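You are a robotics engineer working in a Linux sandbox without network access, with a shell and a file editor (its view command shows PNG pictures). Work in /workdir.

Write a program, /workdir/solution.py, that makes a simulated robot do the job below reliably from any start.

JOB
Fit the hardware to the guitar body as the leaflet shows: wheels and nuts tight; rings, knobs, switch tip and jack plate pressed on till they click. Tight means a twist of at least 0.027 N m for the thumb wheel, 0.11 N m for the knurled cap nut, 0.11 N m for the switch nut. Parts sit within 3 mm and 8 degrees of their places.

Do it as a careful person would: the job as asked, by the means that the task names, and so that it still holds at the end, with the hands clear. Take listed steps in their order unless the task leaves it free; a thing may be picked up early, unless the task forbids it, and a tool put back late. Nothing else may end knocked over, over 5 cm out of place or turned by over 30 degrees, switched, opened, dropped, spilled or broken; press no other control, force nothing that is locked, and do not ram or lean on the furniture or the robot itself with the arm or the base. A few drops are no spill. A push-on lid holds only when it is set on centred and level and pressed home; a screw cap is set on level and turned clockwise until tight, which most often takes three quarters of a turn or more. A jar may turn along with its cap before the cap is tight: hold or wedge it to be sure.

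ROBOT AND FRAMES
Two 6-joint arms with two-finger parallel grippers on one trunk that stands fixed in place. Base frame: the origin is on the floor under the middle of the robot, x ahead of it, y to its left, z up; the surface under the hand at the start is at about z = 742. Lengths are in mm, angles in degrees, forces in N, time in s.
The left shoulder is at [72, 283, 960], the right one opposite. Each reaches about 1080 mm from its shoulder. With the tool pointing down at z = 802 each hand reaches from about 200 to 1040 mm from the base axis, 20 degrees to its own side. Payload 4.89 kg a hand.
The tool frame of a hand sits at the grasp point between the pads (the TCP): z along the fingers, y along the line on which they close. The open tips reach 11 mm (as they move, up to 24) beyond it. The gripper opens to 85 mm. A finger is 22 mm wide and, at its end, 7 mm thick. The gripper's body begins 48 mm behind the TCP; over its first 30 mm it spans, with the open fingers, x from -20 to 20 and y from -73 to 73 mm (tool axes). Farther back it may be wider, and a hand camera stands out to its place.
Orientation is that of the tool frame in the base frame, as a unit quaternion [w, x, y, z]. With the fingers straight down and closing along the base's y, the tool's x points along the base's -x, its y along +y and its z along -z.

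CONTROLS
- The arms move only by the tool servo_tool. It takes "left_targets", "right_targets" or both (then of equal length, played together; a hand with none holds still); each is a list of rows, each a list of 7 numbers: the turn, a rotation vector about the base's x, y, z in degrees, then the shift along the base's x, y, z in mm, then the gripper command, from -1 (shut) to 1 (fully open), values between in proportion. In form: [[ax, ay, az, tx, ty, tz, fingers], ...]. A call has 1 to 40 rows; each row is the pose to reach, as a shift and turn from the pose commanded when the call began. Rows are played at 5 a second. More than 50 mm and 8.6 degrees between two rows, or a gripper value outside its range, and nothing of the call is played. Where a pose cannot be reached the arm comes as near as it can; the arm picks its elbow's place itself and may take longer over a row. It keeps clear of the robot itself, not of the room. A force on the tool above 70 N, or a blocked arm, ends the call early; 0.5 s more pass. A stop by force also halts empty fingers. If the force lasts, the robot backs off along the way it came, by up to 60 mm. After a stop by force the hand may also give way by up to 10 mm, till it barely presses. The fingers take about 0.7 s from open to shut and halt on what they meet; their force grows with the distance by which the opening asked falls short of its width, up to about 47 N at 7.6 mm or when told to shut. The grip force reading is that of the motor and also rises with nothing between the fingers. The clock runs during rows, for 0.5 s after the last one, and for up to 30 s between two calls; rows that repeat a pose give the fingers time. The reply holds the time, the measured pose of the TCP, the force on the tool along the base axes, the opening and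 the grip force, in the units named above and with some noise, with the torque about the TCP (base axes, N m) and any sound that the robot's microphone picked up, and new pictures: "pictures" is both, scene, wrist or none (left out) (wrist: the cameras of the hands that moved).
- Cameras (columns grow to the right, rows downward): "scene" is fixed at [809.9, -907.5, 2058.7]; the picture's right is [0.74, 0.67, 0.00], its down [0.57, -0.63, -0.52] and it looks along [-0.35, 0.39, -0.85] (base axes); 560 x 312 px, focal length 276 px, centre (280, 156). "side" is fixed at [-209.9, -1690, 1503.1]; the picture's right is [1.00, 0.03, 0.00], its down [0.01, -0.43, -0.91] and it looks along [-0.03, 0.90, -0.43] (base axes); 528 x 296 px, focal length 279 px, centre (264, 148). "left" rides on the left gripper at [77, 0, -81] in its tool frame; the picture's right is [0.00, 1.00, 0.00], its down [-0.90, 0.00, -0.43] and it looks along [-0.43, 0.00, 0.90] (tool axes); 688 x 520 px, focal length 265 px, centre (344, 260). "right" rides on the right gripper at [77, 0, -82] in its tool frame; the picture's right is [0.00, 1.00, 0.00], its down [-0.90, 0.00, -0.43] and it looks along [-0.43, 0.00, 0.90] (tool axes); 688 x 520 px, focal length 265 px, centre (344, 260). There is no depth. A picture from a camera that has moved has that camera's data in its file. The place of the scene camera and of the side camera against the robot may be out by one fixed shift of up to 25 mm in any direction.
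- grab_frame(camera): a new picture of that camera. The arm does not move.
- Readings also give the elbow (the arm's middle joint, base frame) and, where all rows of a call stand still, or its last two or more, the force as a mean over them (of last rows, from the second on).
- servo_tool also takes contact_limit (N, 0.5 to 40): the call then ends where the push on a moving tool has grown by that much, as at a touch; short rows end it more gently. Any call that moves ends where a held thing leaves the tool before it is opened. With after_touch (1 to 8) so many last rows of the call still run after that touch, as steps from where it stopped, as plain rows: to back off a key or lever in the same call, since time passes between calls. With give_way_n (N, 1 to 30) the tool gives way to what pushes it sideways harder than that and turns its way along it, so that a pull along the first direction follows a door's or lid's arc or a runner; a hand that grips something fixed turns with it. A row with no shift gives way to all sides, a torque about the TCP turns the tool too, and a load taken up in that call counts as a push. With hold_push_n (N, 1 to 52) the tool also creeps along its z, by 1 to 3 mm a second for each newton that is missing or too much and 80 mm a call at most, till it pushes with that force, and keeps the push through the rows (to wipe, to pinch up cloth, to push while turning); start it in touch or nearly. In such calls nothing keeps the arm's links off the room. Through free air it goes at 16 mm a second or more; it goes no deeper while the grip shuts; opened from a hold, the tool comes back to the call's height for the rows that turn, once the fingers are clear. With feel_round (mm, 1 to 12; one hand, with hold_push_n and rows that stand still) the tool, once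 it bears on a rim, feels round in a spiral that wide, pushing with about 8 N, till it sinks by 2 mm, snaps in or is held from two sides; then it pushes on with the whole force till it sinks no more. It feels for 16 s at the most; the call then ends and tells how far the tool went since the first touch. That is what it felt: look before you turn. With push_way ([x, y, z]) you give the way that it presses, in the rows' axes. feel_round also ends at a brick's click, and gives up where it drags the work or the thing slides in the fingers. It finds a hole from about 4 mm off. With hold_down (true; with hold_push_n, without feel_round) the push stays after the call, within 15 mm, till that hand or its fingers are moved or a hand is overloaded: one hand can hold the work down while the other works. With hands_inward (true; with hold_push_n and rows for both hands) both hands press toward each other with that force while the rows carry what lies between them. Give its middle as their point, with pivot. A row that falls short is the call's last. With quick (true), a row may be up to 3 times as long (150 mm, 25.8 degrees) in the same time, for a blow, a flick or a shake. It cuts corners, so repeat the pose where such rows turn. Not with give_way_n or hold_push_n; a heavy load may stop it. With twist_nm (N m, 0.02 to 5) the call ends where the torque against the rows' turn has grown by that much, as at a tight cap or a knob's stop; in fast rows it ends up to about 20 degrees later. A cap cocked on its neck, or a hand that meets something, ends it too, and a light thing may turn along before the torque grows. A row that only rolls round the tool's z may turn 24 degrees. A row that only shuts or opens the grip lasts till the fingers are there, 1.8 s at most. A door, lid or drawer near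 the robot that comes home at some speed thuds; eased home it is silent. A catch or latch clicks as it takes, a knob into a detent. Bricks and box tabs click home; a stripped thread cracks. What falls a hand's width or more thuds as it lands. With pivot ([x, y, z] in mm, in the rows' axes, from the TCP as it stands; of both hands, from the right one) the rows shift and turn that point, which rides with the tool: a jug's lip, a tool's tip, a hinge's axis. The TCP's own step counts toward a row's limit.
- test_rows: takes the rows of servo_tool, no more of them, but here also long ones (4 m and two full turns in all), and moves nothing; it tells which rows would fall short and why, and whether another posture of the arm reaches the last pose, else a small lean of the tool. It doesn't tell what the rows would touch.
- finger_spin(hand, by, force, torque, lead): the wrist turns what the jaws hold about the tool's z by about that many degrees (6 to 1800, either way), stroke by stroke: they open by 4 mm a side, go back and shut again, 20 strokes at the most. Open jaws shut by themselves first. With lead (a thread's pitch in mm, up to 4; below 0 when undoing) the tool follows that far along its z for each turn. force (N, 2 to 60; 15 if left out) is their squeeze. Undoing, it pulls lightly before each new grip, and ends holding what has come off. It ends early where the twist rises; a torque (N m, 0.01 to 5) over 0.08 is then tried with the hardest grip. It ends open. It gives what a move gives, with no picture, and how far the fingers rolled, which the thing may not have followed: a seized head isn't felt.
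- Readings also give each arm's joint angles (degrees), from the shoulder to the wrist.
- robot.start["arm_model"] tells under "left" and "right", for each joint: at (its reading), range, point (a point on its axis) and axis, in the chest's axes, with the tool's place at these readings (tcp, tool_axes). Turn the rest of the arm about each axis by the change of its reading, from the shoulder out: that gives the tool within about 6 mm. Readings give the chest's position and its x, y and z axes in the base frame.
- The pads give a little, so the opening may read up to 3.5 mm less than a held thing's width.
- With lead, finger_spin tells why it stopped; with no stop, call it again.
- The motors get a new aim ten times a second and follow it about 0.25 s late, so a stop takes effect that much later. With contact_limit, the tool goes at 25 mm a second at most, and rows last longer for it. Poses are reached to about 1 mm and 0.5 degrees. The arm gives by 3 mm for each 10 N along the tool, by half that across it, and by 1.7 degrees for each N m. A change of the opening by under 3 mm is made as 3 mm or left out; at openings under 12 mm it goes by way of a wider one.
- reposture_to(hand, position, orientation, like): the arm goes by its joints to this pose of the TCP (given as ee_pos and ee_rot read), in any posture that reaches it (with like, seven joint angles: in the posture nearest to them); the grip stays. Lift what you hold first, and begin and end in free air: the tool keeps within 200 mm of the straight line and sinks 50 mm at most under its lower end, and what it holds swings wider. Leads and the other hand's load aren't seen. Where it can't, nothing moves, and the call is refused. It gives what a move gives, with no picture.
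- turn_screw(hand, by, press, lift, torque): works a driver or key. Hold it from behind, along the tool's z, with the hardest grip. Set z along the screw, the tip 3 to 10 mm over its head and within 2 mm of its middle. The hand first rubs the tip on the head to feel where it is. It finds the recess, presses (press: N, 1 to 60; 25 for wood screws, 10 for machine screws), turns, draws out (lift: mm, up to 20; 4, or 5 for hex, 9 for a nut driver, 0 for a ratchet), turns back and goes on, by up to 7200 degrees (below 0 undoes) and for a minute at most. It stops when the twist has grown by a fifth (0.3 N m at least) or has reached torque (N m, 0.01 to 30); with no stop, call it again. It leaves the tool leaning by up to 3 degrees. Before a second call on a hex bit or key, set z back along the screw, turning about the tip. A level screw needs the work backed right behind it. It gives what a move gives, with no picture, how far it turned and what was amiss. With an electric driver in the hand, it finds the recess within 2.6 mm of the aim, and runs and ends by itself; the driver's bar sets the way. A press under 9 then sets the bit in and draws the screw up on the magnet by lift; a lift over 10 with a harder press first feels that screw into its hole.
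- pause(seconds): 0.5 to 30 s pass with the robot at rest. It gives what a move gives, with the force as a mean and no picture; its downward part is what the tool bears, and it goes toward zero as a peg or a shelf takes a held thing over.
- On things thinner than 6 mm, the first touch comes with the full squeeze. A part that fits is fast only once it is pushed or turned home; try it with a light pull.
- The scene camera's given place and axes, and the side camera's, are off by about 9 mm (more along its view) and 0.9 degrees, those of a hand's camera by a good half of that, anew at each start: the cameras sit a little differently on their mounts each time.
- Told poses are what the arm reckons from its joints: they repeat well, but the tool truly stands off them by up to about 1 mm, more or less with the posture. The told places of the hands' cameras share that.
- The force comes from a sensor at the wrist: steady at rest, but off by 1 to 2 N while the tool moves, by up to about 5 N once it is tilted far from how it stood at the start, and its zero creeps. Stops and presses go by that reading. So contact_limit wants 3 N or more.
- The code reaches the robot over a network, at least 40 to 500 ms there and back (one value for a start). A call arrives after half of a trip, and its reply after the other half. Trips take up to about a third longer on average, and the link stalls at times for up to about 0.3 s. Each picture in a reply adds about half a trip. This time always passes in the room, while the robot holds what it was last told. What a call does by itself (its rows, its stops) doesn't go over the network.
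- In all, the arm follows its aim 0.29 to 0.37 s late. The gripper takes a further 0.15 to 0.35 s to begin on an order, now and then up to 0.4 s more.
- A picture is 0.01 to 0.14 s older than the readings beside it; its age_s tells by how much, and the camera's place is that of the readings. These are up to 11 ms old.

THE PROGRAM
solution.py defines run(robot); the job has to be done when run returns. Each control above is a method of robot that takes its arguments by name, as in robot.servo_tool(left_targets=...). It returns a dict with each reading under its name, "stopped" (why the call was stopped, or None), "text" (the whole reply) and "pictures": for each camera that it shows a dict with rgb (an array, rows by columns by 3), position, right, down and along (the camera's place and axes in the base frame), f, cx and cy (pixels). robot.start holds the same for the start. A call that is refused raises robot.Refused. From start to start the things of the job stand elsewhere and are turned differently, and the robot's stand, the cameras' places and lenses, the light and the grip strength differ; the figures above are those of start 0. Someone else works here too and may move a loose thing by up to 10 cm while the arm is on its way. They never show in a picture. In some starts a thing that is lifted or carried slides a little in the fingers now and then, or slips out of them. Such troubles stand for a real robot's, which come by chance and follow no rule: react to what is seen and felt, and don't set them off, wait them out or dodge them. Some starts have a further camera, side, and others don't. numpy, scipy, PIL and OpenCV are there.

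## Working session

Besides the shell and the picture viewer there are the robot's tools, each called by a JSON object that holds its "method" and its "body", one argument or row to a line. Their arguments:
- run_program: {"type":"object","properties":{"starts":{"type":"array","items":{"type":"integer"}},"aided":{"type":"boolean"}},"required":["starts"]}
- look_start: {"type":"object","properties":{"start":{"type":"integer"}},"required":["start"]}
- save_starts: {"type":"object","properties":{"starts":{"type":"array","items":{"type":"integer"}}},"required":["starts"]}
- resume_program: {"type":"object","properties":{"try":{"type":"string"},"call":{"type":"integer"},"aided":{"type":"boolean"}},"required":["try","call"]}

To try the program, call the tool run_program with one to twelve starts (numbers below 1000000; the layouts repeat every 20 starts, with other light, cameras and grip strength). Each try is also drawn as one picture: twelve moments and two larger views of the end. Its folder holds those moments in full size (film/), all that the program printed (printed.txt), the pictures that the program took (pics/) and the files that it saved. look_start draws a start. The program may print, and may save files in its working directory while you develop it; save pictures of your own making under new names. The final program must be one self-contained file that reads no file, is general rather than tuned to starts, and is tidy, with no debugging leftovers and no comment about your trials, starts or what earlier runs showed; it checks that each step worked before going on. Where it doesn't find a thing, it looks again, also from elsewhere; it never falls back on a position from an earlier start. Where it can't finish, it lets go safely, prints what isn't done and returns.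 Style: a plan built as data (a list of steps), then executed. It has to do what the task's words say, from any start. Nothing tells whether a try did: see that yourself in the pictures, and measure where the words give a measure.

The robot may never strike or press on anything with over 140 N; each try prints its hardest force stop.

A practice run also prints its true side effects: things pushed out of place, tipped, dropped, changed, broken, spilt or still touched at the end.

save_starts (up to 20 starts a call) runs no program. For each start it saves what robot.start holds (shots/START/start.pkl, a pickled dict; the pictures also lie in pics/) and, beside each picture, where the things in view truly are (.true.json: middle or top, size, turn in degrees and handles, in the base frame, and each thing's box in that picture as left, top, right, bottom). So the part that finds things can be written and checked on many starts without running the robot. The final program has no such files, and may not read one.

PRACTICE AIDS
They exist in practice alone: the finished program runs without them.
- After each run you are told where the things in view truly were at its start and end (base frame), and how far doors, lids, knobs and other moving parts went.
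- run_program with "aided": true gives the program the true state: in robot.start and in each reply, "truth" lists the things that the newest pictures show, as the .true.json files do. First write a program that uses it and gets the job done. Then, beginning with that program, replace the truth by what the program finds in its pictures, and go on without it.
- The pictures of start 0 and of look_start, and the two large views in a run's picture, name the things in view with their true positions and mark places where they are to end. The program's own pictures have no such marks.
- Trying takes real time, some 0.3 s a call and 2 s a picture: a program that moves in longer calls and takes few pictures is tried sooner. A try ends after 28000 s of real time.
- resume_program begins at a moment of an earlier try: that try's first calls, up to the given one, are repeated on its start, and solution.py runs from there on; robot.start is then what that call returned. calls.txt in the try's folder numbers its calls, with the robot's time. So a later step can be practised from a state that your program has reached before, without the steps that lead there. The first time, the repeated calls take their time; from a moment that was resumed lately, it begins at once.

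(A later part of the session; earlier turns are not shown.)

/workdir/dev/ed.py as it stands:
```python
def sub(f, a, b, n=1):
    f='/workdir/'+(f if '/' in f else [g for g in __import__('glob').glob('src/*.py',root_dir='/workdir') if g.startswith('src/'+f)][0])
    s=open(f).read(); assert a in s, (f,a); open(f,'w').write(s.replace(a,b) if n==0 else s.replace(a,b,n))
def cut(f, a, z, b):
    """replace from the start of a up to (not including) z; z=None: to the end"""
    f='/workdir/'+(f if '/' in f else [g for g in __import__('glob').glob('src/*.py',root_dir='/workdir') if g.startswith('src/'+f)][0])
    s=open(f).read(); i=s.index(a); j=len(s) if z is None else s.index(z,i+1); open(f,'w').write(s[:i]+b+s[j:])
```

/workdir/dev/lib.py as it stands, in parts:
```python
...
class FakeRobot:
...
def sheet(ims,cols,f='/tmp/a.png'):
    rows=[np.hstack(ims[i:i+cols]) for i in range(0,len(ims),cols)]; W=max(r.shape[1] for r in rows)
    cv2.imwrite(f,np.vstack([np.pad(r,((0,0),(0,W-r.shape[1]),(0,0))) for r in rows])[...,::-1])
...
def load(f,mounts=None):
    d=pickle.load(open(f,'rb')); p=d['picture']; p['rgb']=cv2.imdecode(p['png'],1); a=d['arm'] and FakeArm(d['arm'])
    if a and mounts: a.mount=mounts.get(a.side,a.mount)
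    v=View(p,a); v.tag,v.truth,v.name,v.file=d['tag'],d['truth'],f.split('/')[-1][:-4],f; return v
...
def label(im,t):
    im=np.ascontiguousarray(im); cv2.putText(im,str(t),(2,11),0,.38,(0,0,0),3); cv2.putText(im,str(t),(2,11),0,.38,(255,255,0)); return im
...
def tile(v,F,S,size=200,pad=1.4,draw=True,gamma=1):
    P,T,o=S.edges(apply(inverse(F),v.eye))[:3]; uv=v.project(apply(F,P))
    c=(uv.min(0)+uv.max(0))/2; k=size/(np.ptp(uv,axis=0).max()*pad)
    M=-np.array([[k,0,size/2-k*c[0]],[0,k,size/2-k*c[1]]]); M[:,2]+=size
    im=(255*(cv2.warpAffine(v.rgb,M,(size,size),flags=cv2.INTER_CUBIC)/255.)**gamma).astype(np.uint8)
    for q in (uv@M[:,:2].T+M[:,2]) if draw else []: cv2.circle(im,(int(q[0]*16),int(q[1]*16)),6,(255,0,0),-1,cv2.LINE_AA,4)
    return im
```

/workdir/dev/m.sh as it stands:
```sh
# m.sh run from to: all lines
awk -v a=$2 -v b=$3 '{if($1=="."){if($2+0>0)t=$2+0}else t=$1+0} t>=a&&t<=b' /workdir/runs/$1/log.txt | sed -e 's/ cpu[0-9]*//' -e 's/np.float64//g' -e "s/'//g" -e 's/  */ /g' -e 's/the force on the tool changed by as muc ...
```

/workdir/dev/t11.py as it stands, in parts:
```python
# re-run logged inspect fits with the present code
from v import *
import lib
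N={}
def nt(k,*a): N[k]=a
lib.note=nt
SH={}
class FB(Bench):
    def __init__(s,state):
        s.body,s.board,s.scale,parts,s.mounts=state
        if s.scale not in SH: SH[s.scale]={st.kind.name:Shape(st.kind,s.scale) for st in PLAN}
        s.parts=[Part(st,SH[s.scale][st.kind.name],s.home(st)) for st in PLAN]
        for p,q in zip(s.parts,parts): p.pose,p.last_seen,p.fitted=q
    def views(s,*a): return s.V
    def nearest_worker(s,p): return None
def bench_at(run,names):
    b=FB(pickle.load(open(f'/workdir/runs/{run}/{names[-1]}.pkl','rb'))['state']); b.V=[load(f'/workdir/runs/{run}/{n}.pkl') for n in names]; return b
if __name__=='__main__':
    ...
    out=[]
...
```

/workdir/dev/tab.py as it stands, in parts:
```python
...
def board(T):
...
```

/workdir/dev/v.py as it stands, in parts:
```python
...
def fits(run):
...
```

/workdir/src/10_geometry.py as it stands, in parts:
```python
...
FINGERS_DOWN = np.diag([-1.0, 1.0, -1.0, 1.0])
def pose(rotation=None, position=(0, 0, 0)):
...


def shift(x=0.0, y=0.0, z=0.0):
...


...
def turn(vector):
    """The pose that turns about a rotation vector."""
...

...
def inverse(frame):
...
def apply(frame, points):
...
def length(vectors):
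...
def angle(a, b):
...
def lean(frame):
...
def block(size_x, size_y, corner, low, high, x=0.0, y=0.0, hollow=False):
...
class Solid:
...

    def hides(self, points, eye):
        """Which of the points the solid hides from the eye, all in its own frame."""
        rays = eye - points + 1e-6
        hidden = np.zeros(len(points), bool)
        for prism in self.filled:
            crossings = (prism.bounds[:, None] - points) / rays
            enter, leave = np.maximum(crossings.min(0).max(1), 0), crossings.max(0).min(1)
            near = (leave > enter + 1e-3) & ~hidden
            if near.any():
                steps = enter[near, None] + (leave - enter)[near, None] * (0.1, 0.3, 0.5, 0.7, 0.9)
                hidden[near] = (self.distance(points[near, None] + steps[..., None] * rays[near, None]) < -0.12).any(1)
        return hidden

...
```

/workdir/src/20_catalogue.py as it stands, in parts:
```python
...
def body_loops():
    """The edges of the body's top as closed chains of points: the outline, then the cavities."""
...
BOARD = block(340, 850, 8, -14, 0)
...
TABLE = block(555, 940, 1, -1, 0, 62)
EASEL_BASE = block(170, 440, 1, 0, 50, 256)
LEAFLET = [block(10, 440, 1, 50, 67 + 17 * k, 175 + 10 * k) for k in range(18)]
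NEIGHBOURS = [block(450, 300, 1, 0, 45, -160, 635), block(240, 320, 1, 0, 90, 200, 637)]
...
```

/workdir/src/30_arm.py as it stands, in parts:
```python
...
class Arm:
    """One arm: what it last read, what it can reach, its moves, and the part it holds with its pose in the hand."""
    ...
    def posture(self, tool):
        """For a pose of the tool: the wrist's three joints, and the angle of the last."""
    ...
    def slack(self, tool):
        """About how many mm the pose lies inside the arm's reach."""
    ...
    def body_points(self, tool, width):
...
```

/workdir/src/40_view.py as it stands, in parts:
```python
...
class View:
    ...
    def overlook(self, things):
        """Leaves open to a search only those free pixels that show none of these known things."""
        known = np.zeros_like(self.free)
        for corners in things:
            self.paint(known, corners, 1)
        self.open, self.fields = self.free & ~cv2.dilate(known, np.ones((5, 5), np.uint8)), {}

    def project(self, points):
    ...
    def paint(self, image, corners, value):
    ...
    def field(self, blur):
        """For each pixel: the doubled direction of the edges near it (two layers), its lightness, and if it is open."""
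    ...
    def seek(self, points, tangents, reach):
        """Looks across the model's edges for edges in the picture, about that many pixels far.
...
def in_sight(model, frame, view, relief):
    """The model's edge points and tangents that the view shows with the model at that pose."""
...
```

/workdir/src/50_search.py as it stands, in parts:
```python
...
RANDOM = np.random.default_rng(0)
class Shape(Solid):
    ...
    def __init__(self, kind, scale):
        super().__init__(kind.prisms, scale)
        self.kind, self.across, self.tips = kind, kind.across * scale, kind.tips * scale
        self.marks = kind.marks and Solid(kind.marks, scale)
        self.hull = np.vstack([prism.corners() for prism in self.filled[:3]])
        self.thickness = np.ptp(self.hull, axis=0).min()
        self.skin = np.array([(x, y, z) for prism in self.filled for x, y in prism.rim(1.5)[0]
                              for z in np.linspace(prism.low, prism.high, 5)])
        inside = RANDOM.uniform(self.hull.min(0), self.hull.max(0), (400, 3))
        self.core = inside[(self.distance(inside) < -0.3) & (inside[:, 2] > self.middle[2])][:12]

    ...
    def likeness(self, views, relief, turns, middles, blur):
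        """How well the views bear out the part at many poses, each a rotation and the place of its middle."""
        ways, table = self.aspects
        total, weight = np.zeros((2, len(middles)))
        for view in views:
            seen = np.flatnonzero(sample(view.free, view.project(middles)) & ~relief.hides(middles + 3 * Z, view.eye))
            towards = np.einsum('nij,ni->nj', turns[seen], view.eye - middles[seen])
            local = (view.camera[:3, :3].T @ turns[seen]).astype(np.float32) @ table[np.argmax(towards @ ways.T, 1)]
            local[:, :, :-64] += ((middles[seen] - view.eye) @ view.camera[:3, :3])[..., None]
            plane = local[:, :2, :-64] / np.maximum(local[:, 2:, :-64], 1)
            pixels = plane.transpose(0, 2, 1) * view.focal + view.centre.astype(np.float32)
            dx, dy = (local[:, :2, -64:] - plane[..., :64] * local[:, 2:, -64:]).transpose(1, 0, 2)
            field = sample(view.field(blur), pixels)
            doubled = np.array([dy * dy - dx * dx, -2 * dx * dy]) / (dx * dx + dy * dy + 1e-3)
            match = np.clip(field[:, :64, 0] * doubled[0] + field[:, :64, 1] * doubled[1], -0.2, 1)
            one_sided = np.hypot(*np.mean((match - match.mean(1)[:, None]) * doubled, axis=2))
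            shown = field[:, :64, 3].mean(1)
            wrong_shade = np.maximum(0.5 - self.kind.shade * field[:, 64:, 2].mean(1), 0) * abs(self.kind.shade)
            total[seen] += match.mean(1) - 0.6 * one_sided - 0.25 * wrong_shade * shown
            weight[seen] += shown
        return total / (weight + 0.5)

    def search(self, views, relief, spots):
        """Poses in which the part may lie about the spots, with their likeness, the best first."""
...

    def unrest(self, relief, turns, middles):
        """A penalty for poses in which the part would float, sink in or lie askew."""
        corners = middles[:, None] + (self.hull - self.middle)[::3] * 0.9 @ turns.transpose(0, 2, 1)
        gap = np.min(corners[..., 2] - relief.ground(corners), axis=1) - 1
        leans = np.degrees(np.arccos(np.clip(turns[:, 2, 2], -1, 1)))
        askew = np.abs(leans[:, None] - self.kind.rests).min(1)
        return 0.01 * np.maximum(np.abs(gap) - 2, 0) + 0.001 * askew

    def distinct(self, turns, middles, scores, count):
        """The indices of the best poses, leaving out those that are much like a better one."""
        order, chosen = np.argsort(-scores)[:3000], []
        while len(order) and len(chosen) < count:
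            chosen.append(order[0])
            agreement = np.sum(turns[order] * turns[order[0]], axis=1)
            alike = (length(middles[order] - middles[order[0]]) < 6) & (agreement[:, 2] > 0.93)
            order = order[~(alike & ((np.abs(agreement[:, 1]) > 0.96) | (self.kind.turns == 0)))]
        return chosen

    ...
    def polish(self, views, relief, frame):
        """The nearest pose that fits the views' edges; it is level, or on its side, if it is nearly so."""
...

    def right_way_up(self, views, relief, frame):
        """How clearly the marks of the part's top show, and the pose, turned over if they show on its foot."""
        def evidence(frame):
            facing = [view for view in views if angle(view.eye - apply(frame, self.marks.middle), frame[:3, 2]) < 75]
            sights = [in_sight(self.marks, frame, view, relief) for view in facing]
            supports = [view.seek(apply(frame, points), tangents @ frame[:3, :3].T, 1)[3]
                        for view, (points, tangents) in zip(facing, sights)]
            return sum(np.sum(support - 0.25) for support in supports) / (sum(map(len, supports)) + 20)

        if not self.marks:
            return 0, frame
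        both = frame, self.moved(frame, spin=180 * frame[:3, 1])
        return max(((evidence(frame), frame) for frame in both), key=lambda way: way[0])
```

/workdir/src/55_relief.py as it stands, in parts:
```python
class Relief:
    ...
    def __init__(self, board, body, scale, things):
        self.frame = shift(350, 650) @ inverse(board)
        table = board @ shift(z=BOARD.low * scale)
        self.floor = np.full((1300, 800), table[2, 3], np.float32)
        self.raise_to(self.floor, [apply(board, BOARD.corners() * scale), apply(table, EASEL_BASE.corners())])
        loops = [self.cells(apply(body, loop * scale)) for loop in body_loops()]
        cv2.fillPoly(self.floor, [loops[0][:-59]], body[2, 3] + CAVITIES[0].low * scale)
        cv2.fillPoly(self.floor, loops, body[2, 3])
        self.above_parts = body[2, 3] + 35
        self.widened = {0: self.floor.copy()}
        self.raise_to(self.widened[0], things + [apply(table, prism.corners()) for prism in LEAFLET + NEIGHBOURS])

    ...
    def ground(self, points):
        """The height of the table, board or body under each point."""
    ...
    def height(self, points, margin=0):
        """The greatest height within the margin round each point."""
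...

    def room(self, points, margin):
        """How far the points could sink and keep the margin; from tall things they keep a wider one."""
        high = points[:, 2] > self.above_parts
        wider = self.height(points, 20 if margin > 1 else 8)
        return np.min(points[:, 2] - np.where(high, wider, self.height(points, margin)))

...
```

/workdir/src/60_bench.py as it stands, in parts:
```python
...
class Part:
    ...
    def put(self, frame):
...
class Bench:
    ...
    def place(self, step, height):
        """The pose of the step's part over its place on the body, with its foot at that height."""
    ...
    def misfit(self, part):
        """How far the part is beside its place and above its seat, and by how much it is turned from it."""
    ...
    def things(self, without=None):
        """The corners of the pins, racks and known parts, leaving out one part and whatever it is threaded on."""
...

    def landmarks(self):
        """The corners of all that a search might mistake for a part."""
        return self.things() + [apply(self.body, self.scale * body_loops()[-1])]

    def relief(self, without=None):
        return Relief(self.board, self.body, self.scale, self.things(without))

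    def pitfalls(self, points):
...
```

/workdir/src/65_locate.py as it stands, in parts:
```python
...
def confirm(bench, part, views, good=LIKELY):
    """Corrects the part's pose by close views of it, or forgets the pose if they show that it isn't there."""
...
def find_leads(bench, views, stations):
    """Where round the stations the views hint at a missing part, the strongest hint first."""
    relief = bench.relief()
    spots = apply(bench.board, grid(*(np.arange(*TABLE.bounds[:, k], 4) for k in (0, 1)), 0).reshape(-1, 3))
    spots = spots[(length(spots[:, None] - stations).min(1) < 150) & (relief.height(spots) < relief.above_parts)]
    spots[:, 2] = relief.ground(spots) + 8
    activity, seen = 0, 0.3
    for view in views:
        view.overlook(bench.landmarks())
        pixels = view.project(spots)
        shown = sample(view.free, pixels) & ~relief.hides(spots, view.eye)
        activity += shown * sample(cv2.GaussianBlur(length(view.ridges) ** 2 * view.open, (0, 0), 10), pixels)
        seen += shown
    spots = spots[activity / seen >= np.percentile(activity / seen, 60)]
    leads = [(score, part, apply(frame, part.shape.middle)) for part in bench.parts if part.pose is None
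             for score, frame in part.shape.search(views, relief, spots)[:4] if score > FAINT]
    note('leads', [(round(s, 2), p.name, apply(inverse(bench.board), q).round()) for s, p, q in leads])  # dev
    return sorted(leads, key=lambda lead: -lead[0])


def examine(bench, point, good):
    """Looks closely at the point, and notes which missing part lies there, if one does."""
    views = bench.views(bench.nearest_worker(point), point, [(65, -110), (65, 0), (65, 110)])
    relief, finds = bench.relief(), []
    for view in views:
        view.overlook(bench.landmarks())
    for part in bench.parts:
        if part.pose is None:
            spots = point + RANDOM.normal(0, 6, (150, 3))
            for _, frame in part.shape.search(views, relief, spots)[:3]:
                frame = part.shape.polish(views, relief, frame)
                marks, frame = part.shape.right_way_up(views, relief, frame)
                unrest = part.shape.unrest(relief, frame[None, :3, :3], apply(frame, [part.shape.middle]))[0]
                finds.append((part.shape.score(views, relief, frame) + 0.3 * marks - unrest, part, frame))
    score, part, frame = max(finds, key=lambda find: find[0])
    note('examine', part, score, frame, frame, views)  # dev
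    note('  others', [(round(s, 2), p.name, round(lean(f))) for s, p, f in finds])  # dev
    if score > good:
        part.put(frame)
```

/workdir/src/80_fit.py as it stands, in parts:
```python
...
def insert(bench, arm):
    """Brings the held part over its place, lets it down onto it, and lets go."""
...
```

View /tmp/a.png

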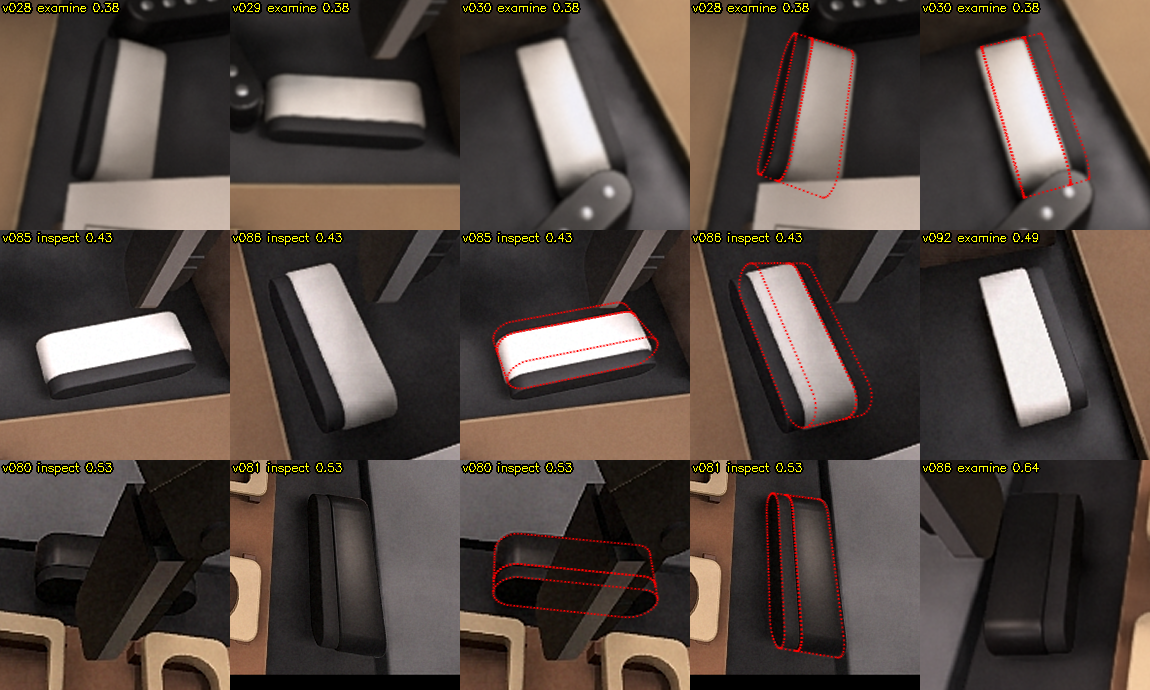

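```bash
cd /workdir; cp -r src /tmp/src_015; cat > /tmp/e1.py <<'E'
import sys; sys.path.insert(0,'dev')
from ed import *
sub('55',"[apply(board, BOARD.corners() * scale), apply(table, EASEL_BASE.corners())])","[apply(board, BOARD.corners() * scale)])")
sub('55',"for prism in LEAFLET + NEIGHBOURS]","for prism in EASEL + NEIGHBOURS]")
sub('20',"""EASEL_BASE = block(170, 440, 1, 0, 50, 256)
LEAFLET = [block(10, 440, 1, 50, 67 + 17 * k, 175 + 10 * k) for k in range(18)]""","""EASEL = [block(10, 440, 1, 0, 67 + 17 * k, 175 + 10 * k) for k in range(18)]""")
cut('55',"    def room(self","    def hides",'''    def room(self, points, margin, berth):
        """How far the points could sink and keep the margin, and from tall things the wider berth."""
        high = points[:, 2] > self.above_parts
        return np.min(points[:, 2] - np.where(high, self.height(points, berth), self.height(points, margin)))

''')
cut('50',"    def unrest(self","    def distinct",'''    def unrest(self, relief, turns, middles):
        """A penalty for poses in which the part would sink in, float, or lean where there is nothing to lean on."""
        corners = middles[:, None] + self.feet @ turns.transpose(0, 2, 1)
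        heights = relief.height(corners, 4)
        sunk = np.max(relief.ground(corners) - corners[..., 2], axis=1) - 1
        afloat = np.min(corners[..., 2] - heights, axis=1) - 3
        leans = np.degrees(np.arccos(np.clip(turns[:, 2, 2], -1, 1)))
        askew = np.abs(leans[:, None] - self.kind.rests).min(1)
        unpropped = (np.ptp(heights, axis=1) < 2) * (askew - 6)
        return (0.01, 0.01, 0.001, 0.005) @ np.maximum([sunk, afloat, askew, unpropped], 0)

''')
sub('50',"        self.thickness =","        self.feet = 0.9 * (self.hull - self.middle)[::3]\n        self.thickness =")
sub('50',"""            wrong_shade = np.maximum(0.5 - self.kind.shade * field[:, 64:, 2].mean(1), 0) * abs(self.kind.shade)
            total[seen] += match.mean(1) - 0.6 * one_sided - 0.25 * wrong_shade * shown
""","""            right_shade = np.minimum(self.kind.shade * field[:, 64:, 2].mean(1) - 0.5, 0.2) * abs(self.kind.shade)
            total[seen] += match.mean(1) - 0.6 * one_sided + 0.25 * right_shade * shown
""")
cut('50',"    def right_way_up",None,'''    def top_shows(self, views, relief, frame):
        """How clearly the marks of the part's top show with the part at that pose."""
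        supports = []
        for view in views if self.marks else []:
            if angle(view.eye - apply(frame, self.marks.middle), frame[:3, 2]) < 75:
                points, tangents = in_sight(self.marks, frame, view, relief)
                supports += list(view.seek(apply(frame, points), tangents @ frame[:3, :3].T, 1)[3] - 0.25)
        return sum(supports) / (len(supports) + 20)

    def readings(self, views, relief, point):
        """The poses in which close views may show the part at the point, each with its score."""
        frames = [frame for _, frame in self.search(views, relief, point + RANDOM.normal(0, 6, (150, 3)))[:3]]
        if self.marks:
            top, cover = self.hull[:, 2].max(), self.filled[-1].low
            frames += [frames[0] @ shift(z=height) @ turn(180 * Y) for height in (top, top + cover)]
        for frame in (self.polish(views, relief, frame) for frame in frames):
            unrest = self.unrest(relief, frame[None, :3, :3], apply(frame, [self.middle]))[0]
            yield self.score(views, relief, frame) + 0.3 * self.top_shows(views, relief, frame) - unrest, frame
''')
cut('65',"    relief, finds = bench.relief(), []","    score, part, frame = max(finds",'''    relief = bench.relief()
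    for view in views:
        view.overlook(bench.landmarks())
    finds = [(score, part, frame) for part in bench.parts if part.pose is None
             for score, frame in part.shape.readings(views, relief, point)]
''')
E
python3 /tmp/e1.py; cat > dev/t12.py <<'E'
# replay examine fits; compare with truth
from t11 import *
for run in sys.argv[1:]:
    out=[]
    for kind,i,s,score,before,after,names,*_ in fits(run):
        if kind!='examine': continue
        b=bench_at(run,names); p=b.parts[i]; examine(b,apply(after,p.shape.middle),9); q,sc,F=N[kind][:3]; c=apply(F,q.shape.middle)
        ts=[t for v in b.V for t in v.truth if all(w in t['name'] for w in q.name.split())]
        t=min(ts,key=lambda t:length(t['centre']-c)) if ts else None; e=length(t['centre']-c) if t else -1
        out.append(f'{names[0][1:]}{q.name[:3]} {score:.2f}>{sc:.2f}'.replace('0.','.')+(' X' if e>20 else f' e{e:.0f} l{lean(F):.0f}/{t["tilt"]}' if t and (e>2.5 or abs(lean(F)-t['tilt'])>4) else ''))
    print(run[9:],*out,sep=' | ',flush=True)
E
cd dev; (python3 t12.py 015_start{210,200,201,203} > /tmp/o1 2>&1 & python3 t12.py 015_start{204,205,206,212,213,214,215,219} > /tmp/o2 2>&1; wait); cat /tmp/o1 /tmp/o2
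```

```text
210 | 022sil .65>.66 | 025bla .58>.60 | 028whi .38>.42 | 031whi .36>.40 | 039whi .35>.42 e6 l81/90 | 042whi .22>.22 X | 045whi .17>.19 X | 048whi .27>.28 X | 056whi .27>-.00 X | 059whi .36>.38 | 062whi .20>.00 X | 065whi .25>-.02 X | 073whi .17>.02 X | 076whi .30>.09 X | 079whi .28>.11 X | 082whi .29>-.02 X | 090whi -.01>.06 X | 093whi .28>.04 X | 096whi .34>.15 X | 099whi .01>.04 X | 107whi .38>.40 | 117jac .69>.69 | 169whi .45>.49 | 177whi .60>.63 | 185whi .80>.84
200 | 022whi .84>.86 | 025sil .77>.77 | 028bla .62>.66 | 038jac .69>.69 | 090whi .85>.90 | 121jac .69>.69 | 129jac .64>.64 | 137jac .69>.69 | 145jac .68>.57 | 153jac .68>.69 | 161jac .68>.68 | 169jac .56>.69
201 | 022whi .83>.87 | 025bla .67>.68 | 028sil .75>.75 | 038jac .68>.69 | 111jac .67>.67 | 119jac .67>.67 | 127jac .69>.68 | 135jac .68>.68 | 143jac .68>.67 | 151jac .50>.51
203 | 022sil .69>.69 | 025bla .76>.79 | 028whi .80>.83 | 038jac .67>.67 | 087bla .80>.83
204 | 022whi .88>.92 | 025sil .75>.76 | 028bla .65>.68 | 038jac .67>.67 | 085bla .64>.68 | 093bla .64>.68 | 101bla .79>.85 | 138jac .69>.69 | 146jac .68>.68 | 154jac .68>.68 | 162jac .68>.68 | 170jac .69>.69 | 178jac .70>.69 | 186jac .67>.68
205 | 015whi .86>.92 | 018bla .82>.87 | 021sil .71>.73 | 031jac .70>.70 | 112swi .59>.62
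206 | 022whi .86>.87 | 025sil .68>.68 | 028bla .75>.80 | 038jac .67>.67 | 085bla .75>.77 | 109nar .69>.74
212 | 022whi .84>.87 | 025sil .70>.70 | 028bla .66>.69 | 038jac .51>.51
213 | 022sil .69>.73 | 025bla .52>.71 | 028bla .49>.51 | 038jac .63>.63 | 090whi .49>.54 | 098whi .66>.68
214 | 022sil .69>.69 | 025whi .88>.79 | 028bla .57>.61 | 038jac .68>.68 | 085bla .67>.66 | 093bla .86>.87 | 101bla .64>.64 | 109bla .72>.73
215 | 022whi .83>.88 | 025sil .66>.66 | 028bla .78>.80 | 038jac .70>.69
219 | 022whi .86>.90 | 025bla .66>.62 | 028sil .25>.34 X | 031sil .19>.18 X | 039sil .22>.27 X | 042sil .19>.40 X | 045sil .19>.34 X | 048sil .22>.34 X | 056sil .73>.73 | 066jac .66>.66
```

```bash
cd /workdir/dev; cat > t13.py <<'E'
# t13.py run firstview ... : replay examine and show
from t11 import *
ims=[]
for a in sys.argv[1:]:
    if '_' in a: run=a; continue
    for kind,i,s,score,before,after,names,*_ in fits(run):
        if kind=='examine' and names[0]==f'v{int(a):03d}':
            b=bench_at(run,names); p=b.parts[i]; examine(b,apply(after,p.shape.middle),9); q,sc,F=N[kind][:3]
            print(a,[(float(x),y[:5],z) for x,y,z in N['  others'][0]],apply(inverse(b.board),F[:3,3]),'marks',q.shape.top_shows(b.V,b.relief(),F))
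            ims+=[label(tile(v,F,q.shape,190,1.4),f'{v.name} {sc:.2f}') for v in b.V]
sheet(ims,6)
E
python3 t13.py 015_start219 28 42 48 015_start210 39
```

```text
28 [(0.26, 'silve', 107), (0.09, 'silve', 97), (0.24, 'silve', 53), (0.21, 'silve', 72), (0.08, 'silve', 79)] [182.33 177.91  29.23] marks 0.0
42 [(0.4, 'silve', 116), (-0.07, 'silve', 65), (-0.03, 'silve', 115), (-0.03, 'silve', 64), (0.07, 'silve', 64)] [182.81 -19.78  26.04] marks 0.0
48 [(0.19, 'silve', 123), (0.08, 'silve', 119), (0.26, 'silve', 119), (0.06, 'silve', 61), (0.04, 'silve', 59)] [179.96 145.41  33.46] marks 0.0
39 [(0.41, 'white', 90), (0.2, 'white', 18), (0.21, 'white', 15), (0.14, 'white', 90), (0.27, 'white', 90)] [180.14 270.34  -3.57] marks 0.0
```

View /tmp/a.png

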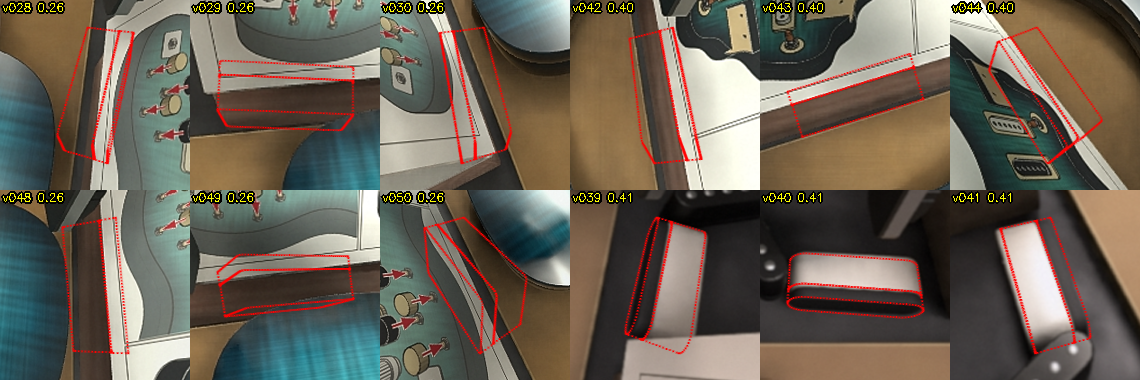

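```bash
cd /workdir; cat > /tmp/e2.py <<'E'
import sys; sys.path.insert(0,'dev')
from ed import *
sub('20',"EASEL = [block(10, 440, 1, 0, 67 + 17 * k, 175 + 10 * k) for k in range(18)]","EASEL = [block(10, 110, 1, 0, 67 + 17 * k, 175 + 10 * k, y) for k in range(18) for y in (-165, -55, 55, 165)]")
sub('40',"""        for corners in things:
            self.paint(known, corners, 1)
""","""        for corners in things:
            if np.min((corners - self.eye) @ self.camera[:3, 2]) > 5:
                self.paint(known, corners, 1)
""")
sub('60',"""        return self.things() + [apply(self.body, self.scale * body_loops()[-1])]
""","""        return self.things() + self.furniture(EASEL) + [apply(self.body, self.scale * body_loops()[-1])]
""")
sub('60',"""    def landmarks(self):""","""    def furniture(self, prisms):
        table = self.board @ shift(z=BOARD.low * self.scale)
        return [apply(table, prism.corners()) for prism in prisms]

    def landmarks(self):""")
sub('60',"self.things(without))\n","self.things(without) + self.furniture(EASEL + NEIGHBOURS))\n")
sub('55',"things + [apply(table, prism.corners()) for prism in EASEL + NEIGHBOURS])","things)")
sub('55',"""        table = board @ shift(z=BOARD.low * scale)
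        self.floor = np.full((1300, 800), table[2, 3], np.float32)
""","""        self.floor = np.full((1300, 800), board[2, 3] + BOARD.low * scale, np.float32)
""")
E
python3 /tmp/e2.py; cd dev;  (python3 t12.py 015_start{210,213} > /tmp/o1 2>&1 & python3 t12.py 015_start{219,214,215,212,203} > /tmp/o2 2>&1; wait); cat /tmp/o1 /tmp/o2; cat > /tmp/q.py <<'E'
import sys; sys.path.insert(0,'/workdir/dev')
from t11 import *
st=pickle.load(open('/workdir/runs/015_start205/start.pkl','rb')); a=Arm(FakeRobot(st),'right')
for p,r in (((241.7,-605.6,808.1),-51.2),((205,-672,800),-83.8),((250,-593,808),-45)):
    T=shift(*p)@turn(Z*r)@FINGERS_DOWN; print(a.slack(T),a.posture(T)[0]-a.base,a.posture(T)[1])
E
python3 /tmp/q.py; grep -n -A1 '"servo_tool"\|servo' ../runs/015_start205/calls.txt | sed -n '1,3p' | cut -c1-200;  sed -n '122,126p' ../runs/015_start205/calls.txt | cut -c1-700
```

```text
210 | 022sil .65>.66 | 025bla .58>.60 | 028whi .38>.43 | 031whi .36>.41 e3 l90/90 | 039whi .35>.41 | 042whi .22>.22 X | 045whi .17>.20 X | 048whi .27>.29 X | 056whi .27>.18 X | 059whi .36>.46 e9 l64/90 | 062whi .20>.13 X | 065whi .25>.18 X | 073whi .17>.22 X | 076whi .30>.32 X | 079whi .28>.23 X | 082whi .29>.30 X | 090whi -.01>.01 X | 093whi .28>.23 X | 096whi .34>.24 X | 099whi .01>.03 X | 107whi .38>.40 | 117jac .69>.69 | 169whi .45>.49 | 177whi .60>.64 | 185whi .80>.84
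213 | 022sil .69>.64 | 025bla .52>.69 | 028bla .49>.49 | 038jac .63>.63 | 090whi .49>.55 | 098whi .66>.66
219 | 022whi .86>.90 | 025bla .66>.67 | 028sil .25>.14 X | 031sil .19>.17 X | 039sil .22>.25 X | 042sil .19>.01 X | 045sil .19>.14 X | 048sil .22>.13 X | 056sil .73>.73 | 066jac .66>.66
214 | 022sil .69>.60 | 025whi .88>.92 | 028bla .57>.62 | 038jac .68>.68 | 085bla .67>.68 | 093bla .86>.88 | 101bla .64>.66 | 109bla .72>.73
215 | 022whi .83>.88 | 025sil .66>.60 | 028bla .78>.80 | 038jac .70>.70
212 | 022whi .84>.88 | 025sil .70>.70 | 028bla .66>.69 | 038jac .51>.51
203 | 022sil .69>.66 | 025bla .76>.72 | 028whi .80>.80 | 038jac .67>.67 | 087bla .80>.82
6.945270580424477 [[  28.21 -119.08   90.12]
 [ 158.55  -88.21   90.12]
 [ 181.6  -185.5    90.12]] -25.474055158697073
38.0151470984203 [[   6.78 -157.76   82.02]
 [ 140.61 -152.01   82.02]
 [ 144.9  -251.9    82.02]] -3.7399876654695254
3.6457541319574602 [[  33.33 -114.38   90.02]
 [ 161.93  -76.91   90.02]
 [ 189.9  -172.9    90.02]] -28.756105233431683
1:1 1.8 s servo_tool
2:2 5.7 s servo_tool
3-3 5.8 s grab_frame
122 358.1 s servo_tool
123 360.4 s servo_tool
124 362.2 s servo_tool
125 364.6 s servo_tool
126 366.4 s servo_tool
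```

```bash
cd /workdir; cat > /tmp/q.py <<'E'
import sys; sys.path.insert(0,'/workdir/dev')
from t11 import *
st=pickle.load(open('/workdir/runs/015_start213/start.pkl','rb')); a=Arm(FakeRobot(st),'left')
b=bench_at('015_start213',['v101','v102']); R=b.relief(b.parts[8])
T=shift(805.8,348.8,789.4)@turn((57.7,15.4,-139.8))@FINGERS_DOWN
print(inverse(b.board)@T, a.slack(T), a.posture(T)[1]); P=a.body_points(T,39.5)
for m in (0,4,12,20):
    g=P[:,2]-R.height(P,m); k=np.argsort(g)[0]; print(m,g[k],apply(inverse(T),P[k]),apply(inverse(b.board),P[k]))
print(apply(inverse(b.board),a.posture(T)[0])); print(inverse(T)@b.parts[8].pose)
E
python3 /tmp/q.py; grep TOUCH <(sh dev/m.sh 015_start213 1225 1340 200); sh dev/m.sh 015_start205 1390 1400 200; ls runs/015_start213/film
```

```text
[[  0.62   0.47   0.62 122.16]
 [  0.34  -0.88   0.33 243.  ]
 [  0.7    0.    -0.71  33.09]
 [  0.     0.     0.     1.  ]] 123.38151910419299 155.6618480895807
0 -2.2740420802199424 [-14.   50.  -22.8] [122.82 186.66  39.53]
4 -2.496879279856671 [-14.   46.2 -22.5] [121.21 190.11  39.31]
12 -5.852762848079806 [-18.   31.  -21.8] [111.98 202.4   35.95]
20 -33.02364100905777 [ 3.7 24.7 22.2] [149.94 229.82  20.02]
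[[ -94.85  302.2   140.42]
 [-104.8   168.6   140.42]
 [ -28.43  162.92  204.76]]
[[  0.71  -0.7   -0.    -6.3 ]
 [  0.    -0.     1.   -11.48]
 [ -0.7   -0.71   0.    27.49]
 [  0.     0.     0.     1.  ]]
 . 1229.5 l [805.8 348.8 789.4] [57.7 15.4 -139.8] F [2.7 3.6 0.1] M [-0.16 -0.06 -0.04] w 39.5 0.2 stopped in row 13 (left hand): TOUCH
 . 1250.2 l [806. 348.4 789.8] [57.9 15.3 -139.5] F [2.5 3.4 -0.6] M [-0.13 -0.12 -0.05] w 40.1 0.0 stopped in row 13 (left hand): TOUCH
 . 1270.4 l [804.4 348.1 790.6] [57.6 15.8 -139.5] F [2.8 2.9 -0.5] M [-0.09 -0.04 -0.01] w 39.5 0.0 stopped in row 13 (left hand): TOUCH
 . 1290.8 l [806. 348.3 790. ] [58. 15.7 -139.7] F [2.9 3.9 -0.5] M [-0.11 -0.1 -0.01] w 39.1 0.0 stopped in row 13 (left hand): TOUCH
 . 1311.2 l [804.8 347.5 790.4] [57.7 15.8 -139.4] F [2. 3.3 -0.6] M [-0.16 -0.12 -0.11] w 40.1 0.0 stopped in row 12 (left hand): TOUCH
 . 1331.8 l [804.9 347.6 790.5] [57.8 15.7 -139.8] F [0.9 2.3 -1. ] M [-0.1 -0.11 -0.15] w 39.5 0.0 stopped in row 12 (left hand): TOUCH
 . 1391.4 r [168. -719.9 821.6] [-0. -0.1 -97.9] F [0.7 0.3 -0.5] M [-0.04 0.1 -0.01] w 85.0 0.0 
 . v108 call 398
1391s inspect switch washer [v107, v108] 0.79 d [-0.58 0.31 0.78] lean 0.0 (switch washer, array([-0.1, -0.4, -0.3]), 0)
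 . 1393.4 r [167.3 -719.5 813.5] [0.1 0. -88.5] F [0.5 0.3 -0.2] M [-0.04 0.08 0. ] w 45.1 0.0 
 . 1397.0 r [167.6 -719.7 784.1] [0.1 0. -88.5] F [0.7 0.5 -0.2] M [-0.06 0.1 0.01] w 45.1 0.0 
 . 1399.1 r [167.5 -719.6 788. ] [0.1 0.1 -88.5] F [0.2 3.9 12.1] M [0.02 0.11 -0.01] w 0.0 35.1 
1399s took switch washer 0.0 31.249 0.111 True [0.08 -0.5 0.59]
1399s TROUBLE the hand did not get hold of the switch washer
1400s STEP switch washer
00_0s.png
01_42s.png
02_77s.png
03_134s.png
04_172s.png
05_256s.png
06_373s.png
07_553s.png
08_735s.png
09_1026s.png
10_1200s.png
11_1338s.png
```

```bash
cd /workdir; grep -h -o 'out of reach.*' runs/01[45]*/log.txt | cut -c1-170 | sort | uniq -c; cat > /tmp/q.py <<'E'
import sys; sys.path.insert(0,'/workdir/dev')
from t11 import *
R={}
for run in sys.argv[1:]:
    for kind,i,s,score,before,after,names,body,board in fits(run):
        if kind!='inspect': continue
        b=bench_at(run,names); b.body=body; p=b.parts[i]
        if length((b.place(p.step,0)-after)[:2,3])>5: continue
        p.put(after)
        for j,q in enumerate(b.parts[:i]):
            if q.step.finish=='lay' and length(np.subtract(q.step.place,p.step.place))<62:
                q.put(b.place(q.step,q.step.seat+1)); confirm(b,q,b.V,-9); m=b.misfit(q)
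                R.setdefault((p.name+str(i),q.name),[]).append(f'{N["inspect"][1]:.2f}'[1:]+('!' if not np.all(np.less(m,(3,3,7))) else ''))
for k,v in R.items(): print(k,*v)
E
python3 /tmp/q.py $(ls runs | grep 015_)
```

```text
      1 out of reach, approached as far as the arm can: row 3 (row 3: joint 6 at its end (1 is at the shoulder); short by 1.0 mm and 3.0 degrees)
      2 out of reach, approached as far as the arm can: row 3 (row 3: joint 6 at its end (1 is at the shoulder); short by 1.0 mm and 4.0 degrees)
      1 out of reach, approached as far as the arm can: row 4 (row 4: joint 6 at its end (1 is at the shoulder); short by 0.0 mm and 7.0 degrees)
      1 out of reach, approached as far as the arm can: row 4 (row 4: joint 6 at its end (1 is at the shoulder); short by 1.0 mm and 10.0 degrees)
      2 out of reach, approached as far as the arm can: row 4 (row 4: joint 6 at its end (1 is at the shoulder); short by 1.0 mm and 7.0 degrees)
      3 out of reach, approached as far as the arm can: row 4 (row 4: joint 6 at its end (1 is at the shoulder); short by 1.0 mm and 8.0 degrees)
      3 out of reach, approached as far as the arm can: row 4 (row 4: joint 6 at its end (1 is at the shoulder); short by 1.0 mm and 9.0 degrees)
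      1 out of reach, approached as far as the arm can: row 4 (row 4: joint 6 at its end (1 is at the shoulder); short by 2.0 mm and 10.0 degrees)
      5 out of reach, approached as far as the arm can: row 4 (row 4: joint 6 at its end (1 is at the shoulder); short by 2.0 mm and 9.0 degrees)
      1 out of reach, approached as far as the arm can: row 5 (row 5: the arm would meet the robot's body; short by 15.0 mm and 6.0 degrees)
('thumb wheel1', 'tailpiece') .54 .52 .57 .61 .59 .57 .60 .57 .55 .61 .59 .49
('thumb wheel2', 'tailpiece') .48 .53 .51 .56 .53 .58 .53 .53 .56 .60 .49 .49
('bridge3', 'tailpiece') .49 .59 .60 .52 .53 .54 .47 .54 .59 .55 .53 .56
('cap nut4', 'tailpiece') .46 .44 .46 .53 .53 .52 .53 .46 .41 .43 .48 .47
('cap nut4', 'bridge') .53 .50 .55 .52 .56 .53 .50 .52 .54 .55 .52 .54
('cap nut5', 'tailpiece') .41 .38 .41 .39 .44 .41 .38 .40 .38 .39 .42 .38
('cap nut5', 'bridge') .51 .53 .51 .53 .51 .52 .54 .50 .54 .55 .54 .55
('silver pickup6', 'bridge') .54 .54 .60 .55 .64 .53 .48 .54 .54 .59 .60
('black pickup7', 'silver pickup') .43 .55 .52 .49 .40 .48 .54 .44 .55 .57 .54
('white pickup8', 'black pickup') .49 .55 .49 .55 .53 .46 .53 .57 .46 .45
('wide ring9', 'bridge') .51 .57 .56 .51 .61 .50 .44 .47 .58 .58
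('wide ring9', 'silver pickup') .43 .48 .44 .42 .42 .28! .41 .41 .39 .39
('wide ring9', 'black pickup') .48 .47 .51 .50 .59 .51 .45 .50 .45 .47
('narrow ring10', 'silver pickup') .54 .56 .55 .55 .46 .37 .52 .57 .60 .48
('narrow ring10', 'black pickup') .46 .49 .51 .50 .54 .51 .46 .53 .48 .54
('narrow ring10', 'white pickup') .51 .43 .39 .48 .70 .48 .44 .46 .45 .43
('narrow ring11', 'black pickup') .45 .49 .50 .55 .52 .45 .51 .59 .50 .43
('narrow ring11', 'white pickup') .53 .54 .55 .54 .57 .54 .52 .51 .56 .56
('switch nut14', 'switch washer') .48 .66 .66 .57 .63 .65 .68
('switch tip15', 'switch washer') .38 .56 .57 .45 .58 .61 .53
```

```bash
cd /workdir; grep -c 'joint 6' runs/01[45]*/log.txt | grep -v ':0'; grep -h -B1 -A1 'joint 6' runs/01[45]*/log.txt | cut -c1-330 | head -12
```

```text
runs/015_start201/log.txt:2
runs/015_start204/log.txt:2
runs/015_start210/log.txt:2
runs/015_start213/log.txt:2
runs/015_start214/log.txt:5
runs/015_start219/log.txt:6
809s cpu37 spin 600.0 False 17.449 [ -0.28  -0.29 -16.1 ] None 
  . 810.2 r [599.5   7.9 837.1] [   0.2    0.6 -148.4] F [-0.1  0.6 -0.4] M [-0.1  -0.03  0.  ] w 24.0 0.1 right hand out of reach, approached as far as the arm can: row 4 (row 4: joint 6 at its end (1 is at the shoulder); short by 2.0 mm and 9.0 degrees)
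  . 859.7 r [598.4   9.6 835.3] [  0.8  -0.2 -28.5] F [-0.3  0.8 -0.6] M [-0.11 -0.05 -0.02] w 24.0 0.1 fingers rolled: 600.0 strokes: 5
--
895s cpu37 spin 600.0 False 12.449 [ -0.25   0.15 -11.2 ] None 
  . 896.8 r [599.4   8.4 832.1] [   0.2    0.2 -148.3] F [-0.1  0.3 -0.6] M [-0.04 -0.02 -0.02] w 22.8 0.0 right hand out of reach, approached as far as the arm can: row 4 (row 4: joint 6 at its end (1 is at the shoulder); short by 2.0 mm and 9.0 degrees)
  . 920.1 r [598.3   9.2 832.7] [  0.1  -0.1 -37.6] F [ 0.2  0.5 -0.6] M [-0.08  0.04  0.  ] w 24.0 0.0 fingers rolled: 62.0 strokes: 3 stopped: the twist at the wrist rose to the torque asked for
--
933s cpu38 spin 600.0 False 17.424 [  0.23   0.49 -14.4 ] None 
  . 934.9 r [600.1  22.4 834. ] [   0.2    0.3 -147.1] F [ 0.1  0.2 -0.4] M [-0.04  0.04  0.02] w 23.9 0.1 right hand out of reach, approached as far as the arm can: row 4 (row 4: joint 6 at its end (1 is at the shoulder); short by 1.0 mm and 8.0 degrees)
  . 985.8 r [600.2  23.6 831.7] [  0.8   0.1 -26.6] F [-0.4 -0.3 -0.6] M [ 0.05 -0.05 -0.02] w 22.8 0.0 fingers rolled: 600.0 strokes: 5
--
```

```bash
cd /workdir; cat > /tmp/q.py <<'E'
import sys; sys.path.insert(0,'/workdir/dev')
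from t11 import *
st=pickle.load(open('/workdir/runs/015_start201/start.pkl','rb')); a=Arm(FakeRobot(st),'right')
print(st['arm_model']['right']['range'],st['arm_model']['right']['at'],a.posture(a.tool)[1])
for p,r in (((599.5,7.9,837),-148.4),((599.5,7.9,837),-28.5)):
    T=shift(*p)@turn(Z*r)@FINGERS_DOWN; print(a.slack(T),a.posture(T)[1])
E
python3 /tmp/q.py; sh dev/m.sh 015_start201 755 862 150;  sh dev/m.sh 015_start200 755 862 120 | tail -12
```

```text
[[-170.0, 170.0], [-95.0, 112.0], [0.0, 0.0], [2.0, 164.0], [-66.0, 273.0], [-170.0, 170.0], [-175.0, 175.0]] [-4.29, 5.55, 0.0, 90.5, 96.1, 89.97, -4.28] -4.271301654085837
-76.05378842671854 175.60537884267185
223.2375473013101 55.705378842671855
 . 756.8 r [536.7 -428.8 801.7] [-0.1 0.1 -22.3] F [-0.3 0.4 -1.1] M [-0.08 -0.02 -0.04] w 14.8 42.3 
 . 764.1 r [598.6 9.9 848.4] [0.4 0. 97.9] F [-0.4 0.4 -0.6] M [-0.05 -0.05 -0.03] w 14.8 42.9 
 . v071 call 220
764s body [-0.28 0.07 -0.14 0. 0.02 -0.06] 0.665
764s hold cap nut [v071] 0.63 d [-0.06 0.44 0.14] lean 2.6 [-0.17 -0.13 -2.37] 0.5 (knurled cap nut, array([0.5, 0. , 0.7]), 0)
 . 766.1 r [598.7 9.8 842.1] [0.4 0. 97.9] F [0.1 0. -0.6] M [0. 0. 0.01] w 14.8 42.8 
766s over [0.22 0.02 -0.19]
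 . 767.6 r [598.7 9.8 838.4] [0.4 0. 97.9] F [0.3 -0.2 0.4] M [0. 0.04 0.01] w 14.8 42.6 stopped in row 4 (right hand): TOUCH
768s down 17.449 18 17.5 9.663
 . 769.1 r [598.7 9.8 838.4] [0.4 0. 97.9] F [0.4 0.3 -0.2] M [-0.03 0.07 0. ] w 21.6 0.1 
 . 770.6 r [598.6 9.6 864.1] [0.4 -0.1 97.9] F [-0.2 0.2 -1.2] M [-0.03 -0.04 -0.03] w 22.0 0.1 
 . 772.3 r [598.4 9.8 863.2] [0. 0.3 114.4] F [-0.2 0.1 -0.8] M [-0.01 -0.04 0.02] w 22.0 0.0 
 . v072 call 226
772s body [0.12 -0.07 0.13 0.01 0.03 0.15] 0.683
 . 773.9 r [598.4 9.8 863.3] [0. 0.3 114.4] F [-0.3 0.1 -0.8] M [-0.01 -0.04 0.01] w 22.0 0.0 
 . 776.7 r [598.2 9.8 839.8] [0.4 -0.1 114.9] F [0.4 0.4 -0.5] M [-0.02 0.03 -0.01] w 21.6 0.0 
 . 808.7 r [598.5 10.1 837.9] [0.4 -0. -125.2] F [-0.1 0.3 -0.6] M [-0.07 -0.02 -0.02] w 24.0 0.1 fingers rolled: 600.0 strokes: 4
809s spin 600.0 False 17.449 [-0.28 -0.29 -16.1 ] None 
 . 810.2 r [599.5 7.9 837.1] [0.2 0.6 -148.4] F [-0.1 0.6 -0.4] M [-0.1 -0.03 0. ] w 24.0 0.1 right hand out of reach, approached as far as the arm ca
 . 859.7 r [598.4 9.6 835.3] [0.8 -0.2 -28.5] F [-0.3 0.8 -0.6] M [-0.11 -0.05 -0.02] w 24.0 0.1 fingers rolled: 600.0 strokes: 5
860s spin 600.0 False 14.949 [0.14 0.01 -13.5 ] None 
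 . 764.5 r [635. 86.8 868.8] [-0.1 0. 119.9] F [0.2 -0.2 -0.2] M [0.04 0.04 -0.01] w 21.7 0.0 
 . 766.4 r [635.5 87.1 867.9] [0. 0. 94.1] F [0.2 -0.1 -1.1] M [0.01 0.03 -0.01] w 21.7 0.1 
 . v072 call 226
766s body [0.05 0.12 0.37 -0.03 -0.01 0.07] 0.645
 . 768.0 r [635.6 87.1 867.9] [0. 0. 94.2] F [0.1 0.2 -1. ] M [-0.01 0.02 -0.01] w 21.7 0.1 
 . 770.9 r [635.1 87.1 844.3] [0. 0. 94.2] F [0.4 -0.2 -0.4] M [0.04 0.06 -0.01] w 21.7 0.0 
 . 811.6 r [635. 86.6 842.7] [0.3 0.7 34. ] F [-0.4 0.1 -0.8] M [-0.02 -0.04 -0.01] w 22.4 0.1 fingers rolled: 600.0 str
812s spin 600.0 False 17.247 [0.03 0.37 -15.47] None 
 . 814.1 r [635. 86.5 841.2] [0.1 -0.1 93.8] F [0.2 -0.4 -0.5] M [0.07 0.03 -0.01] w 22.4 0.1 
 . 855.3 r [635.4 86.8 840.6] [0.7 0.2 33.4] F [0.4 -0.2 -0.6] M [0.03 0.06 0. ] w 22.8 0.1 fingers rolled: 600.0 stroke
855s spin 600.0 False 14.747 [-0.14 -0.04 -13.37] None 
 . 857.9 r [635.1 86.6 838.4] [-0.1 -0.3 94.5] F [0.6 -0.5 -0.2] M [0.09 0.08 0. ] w 22.8 0.1 
```

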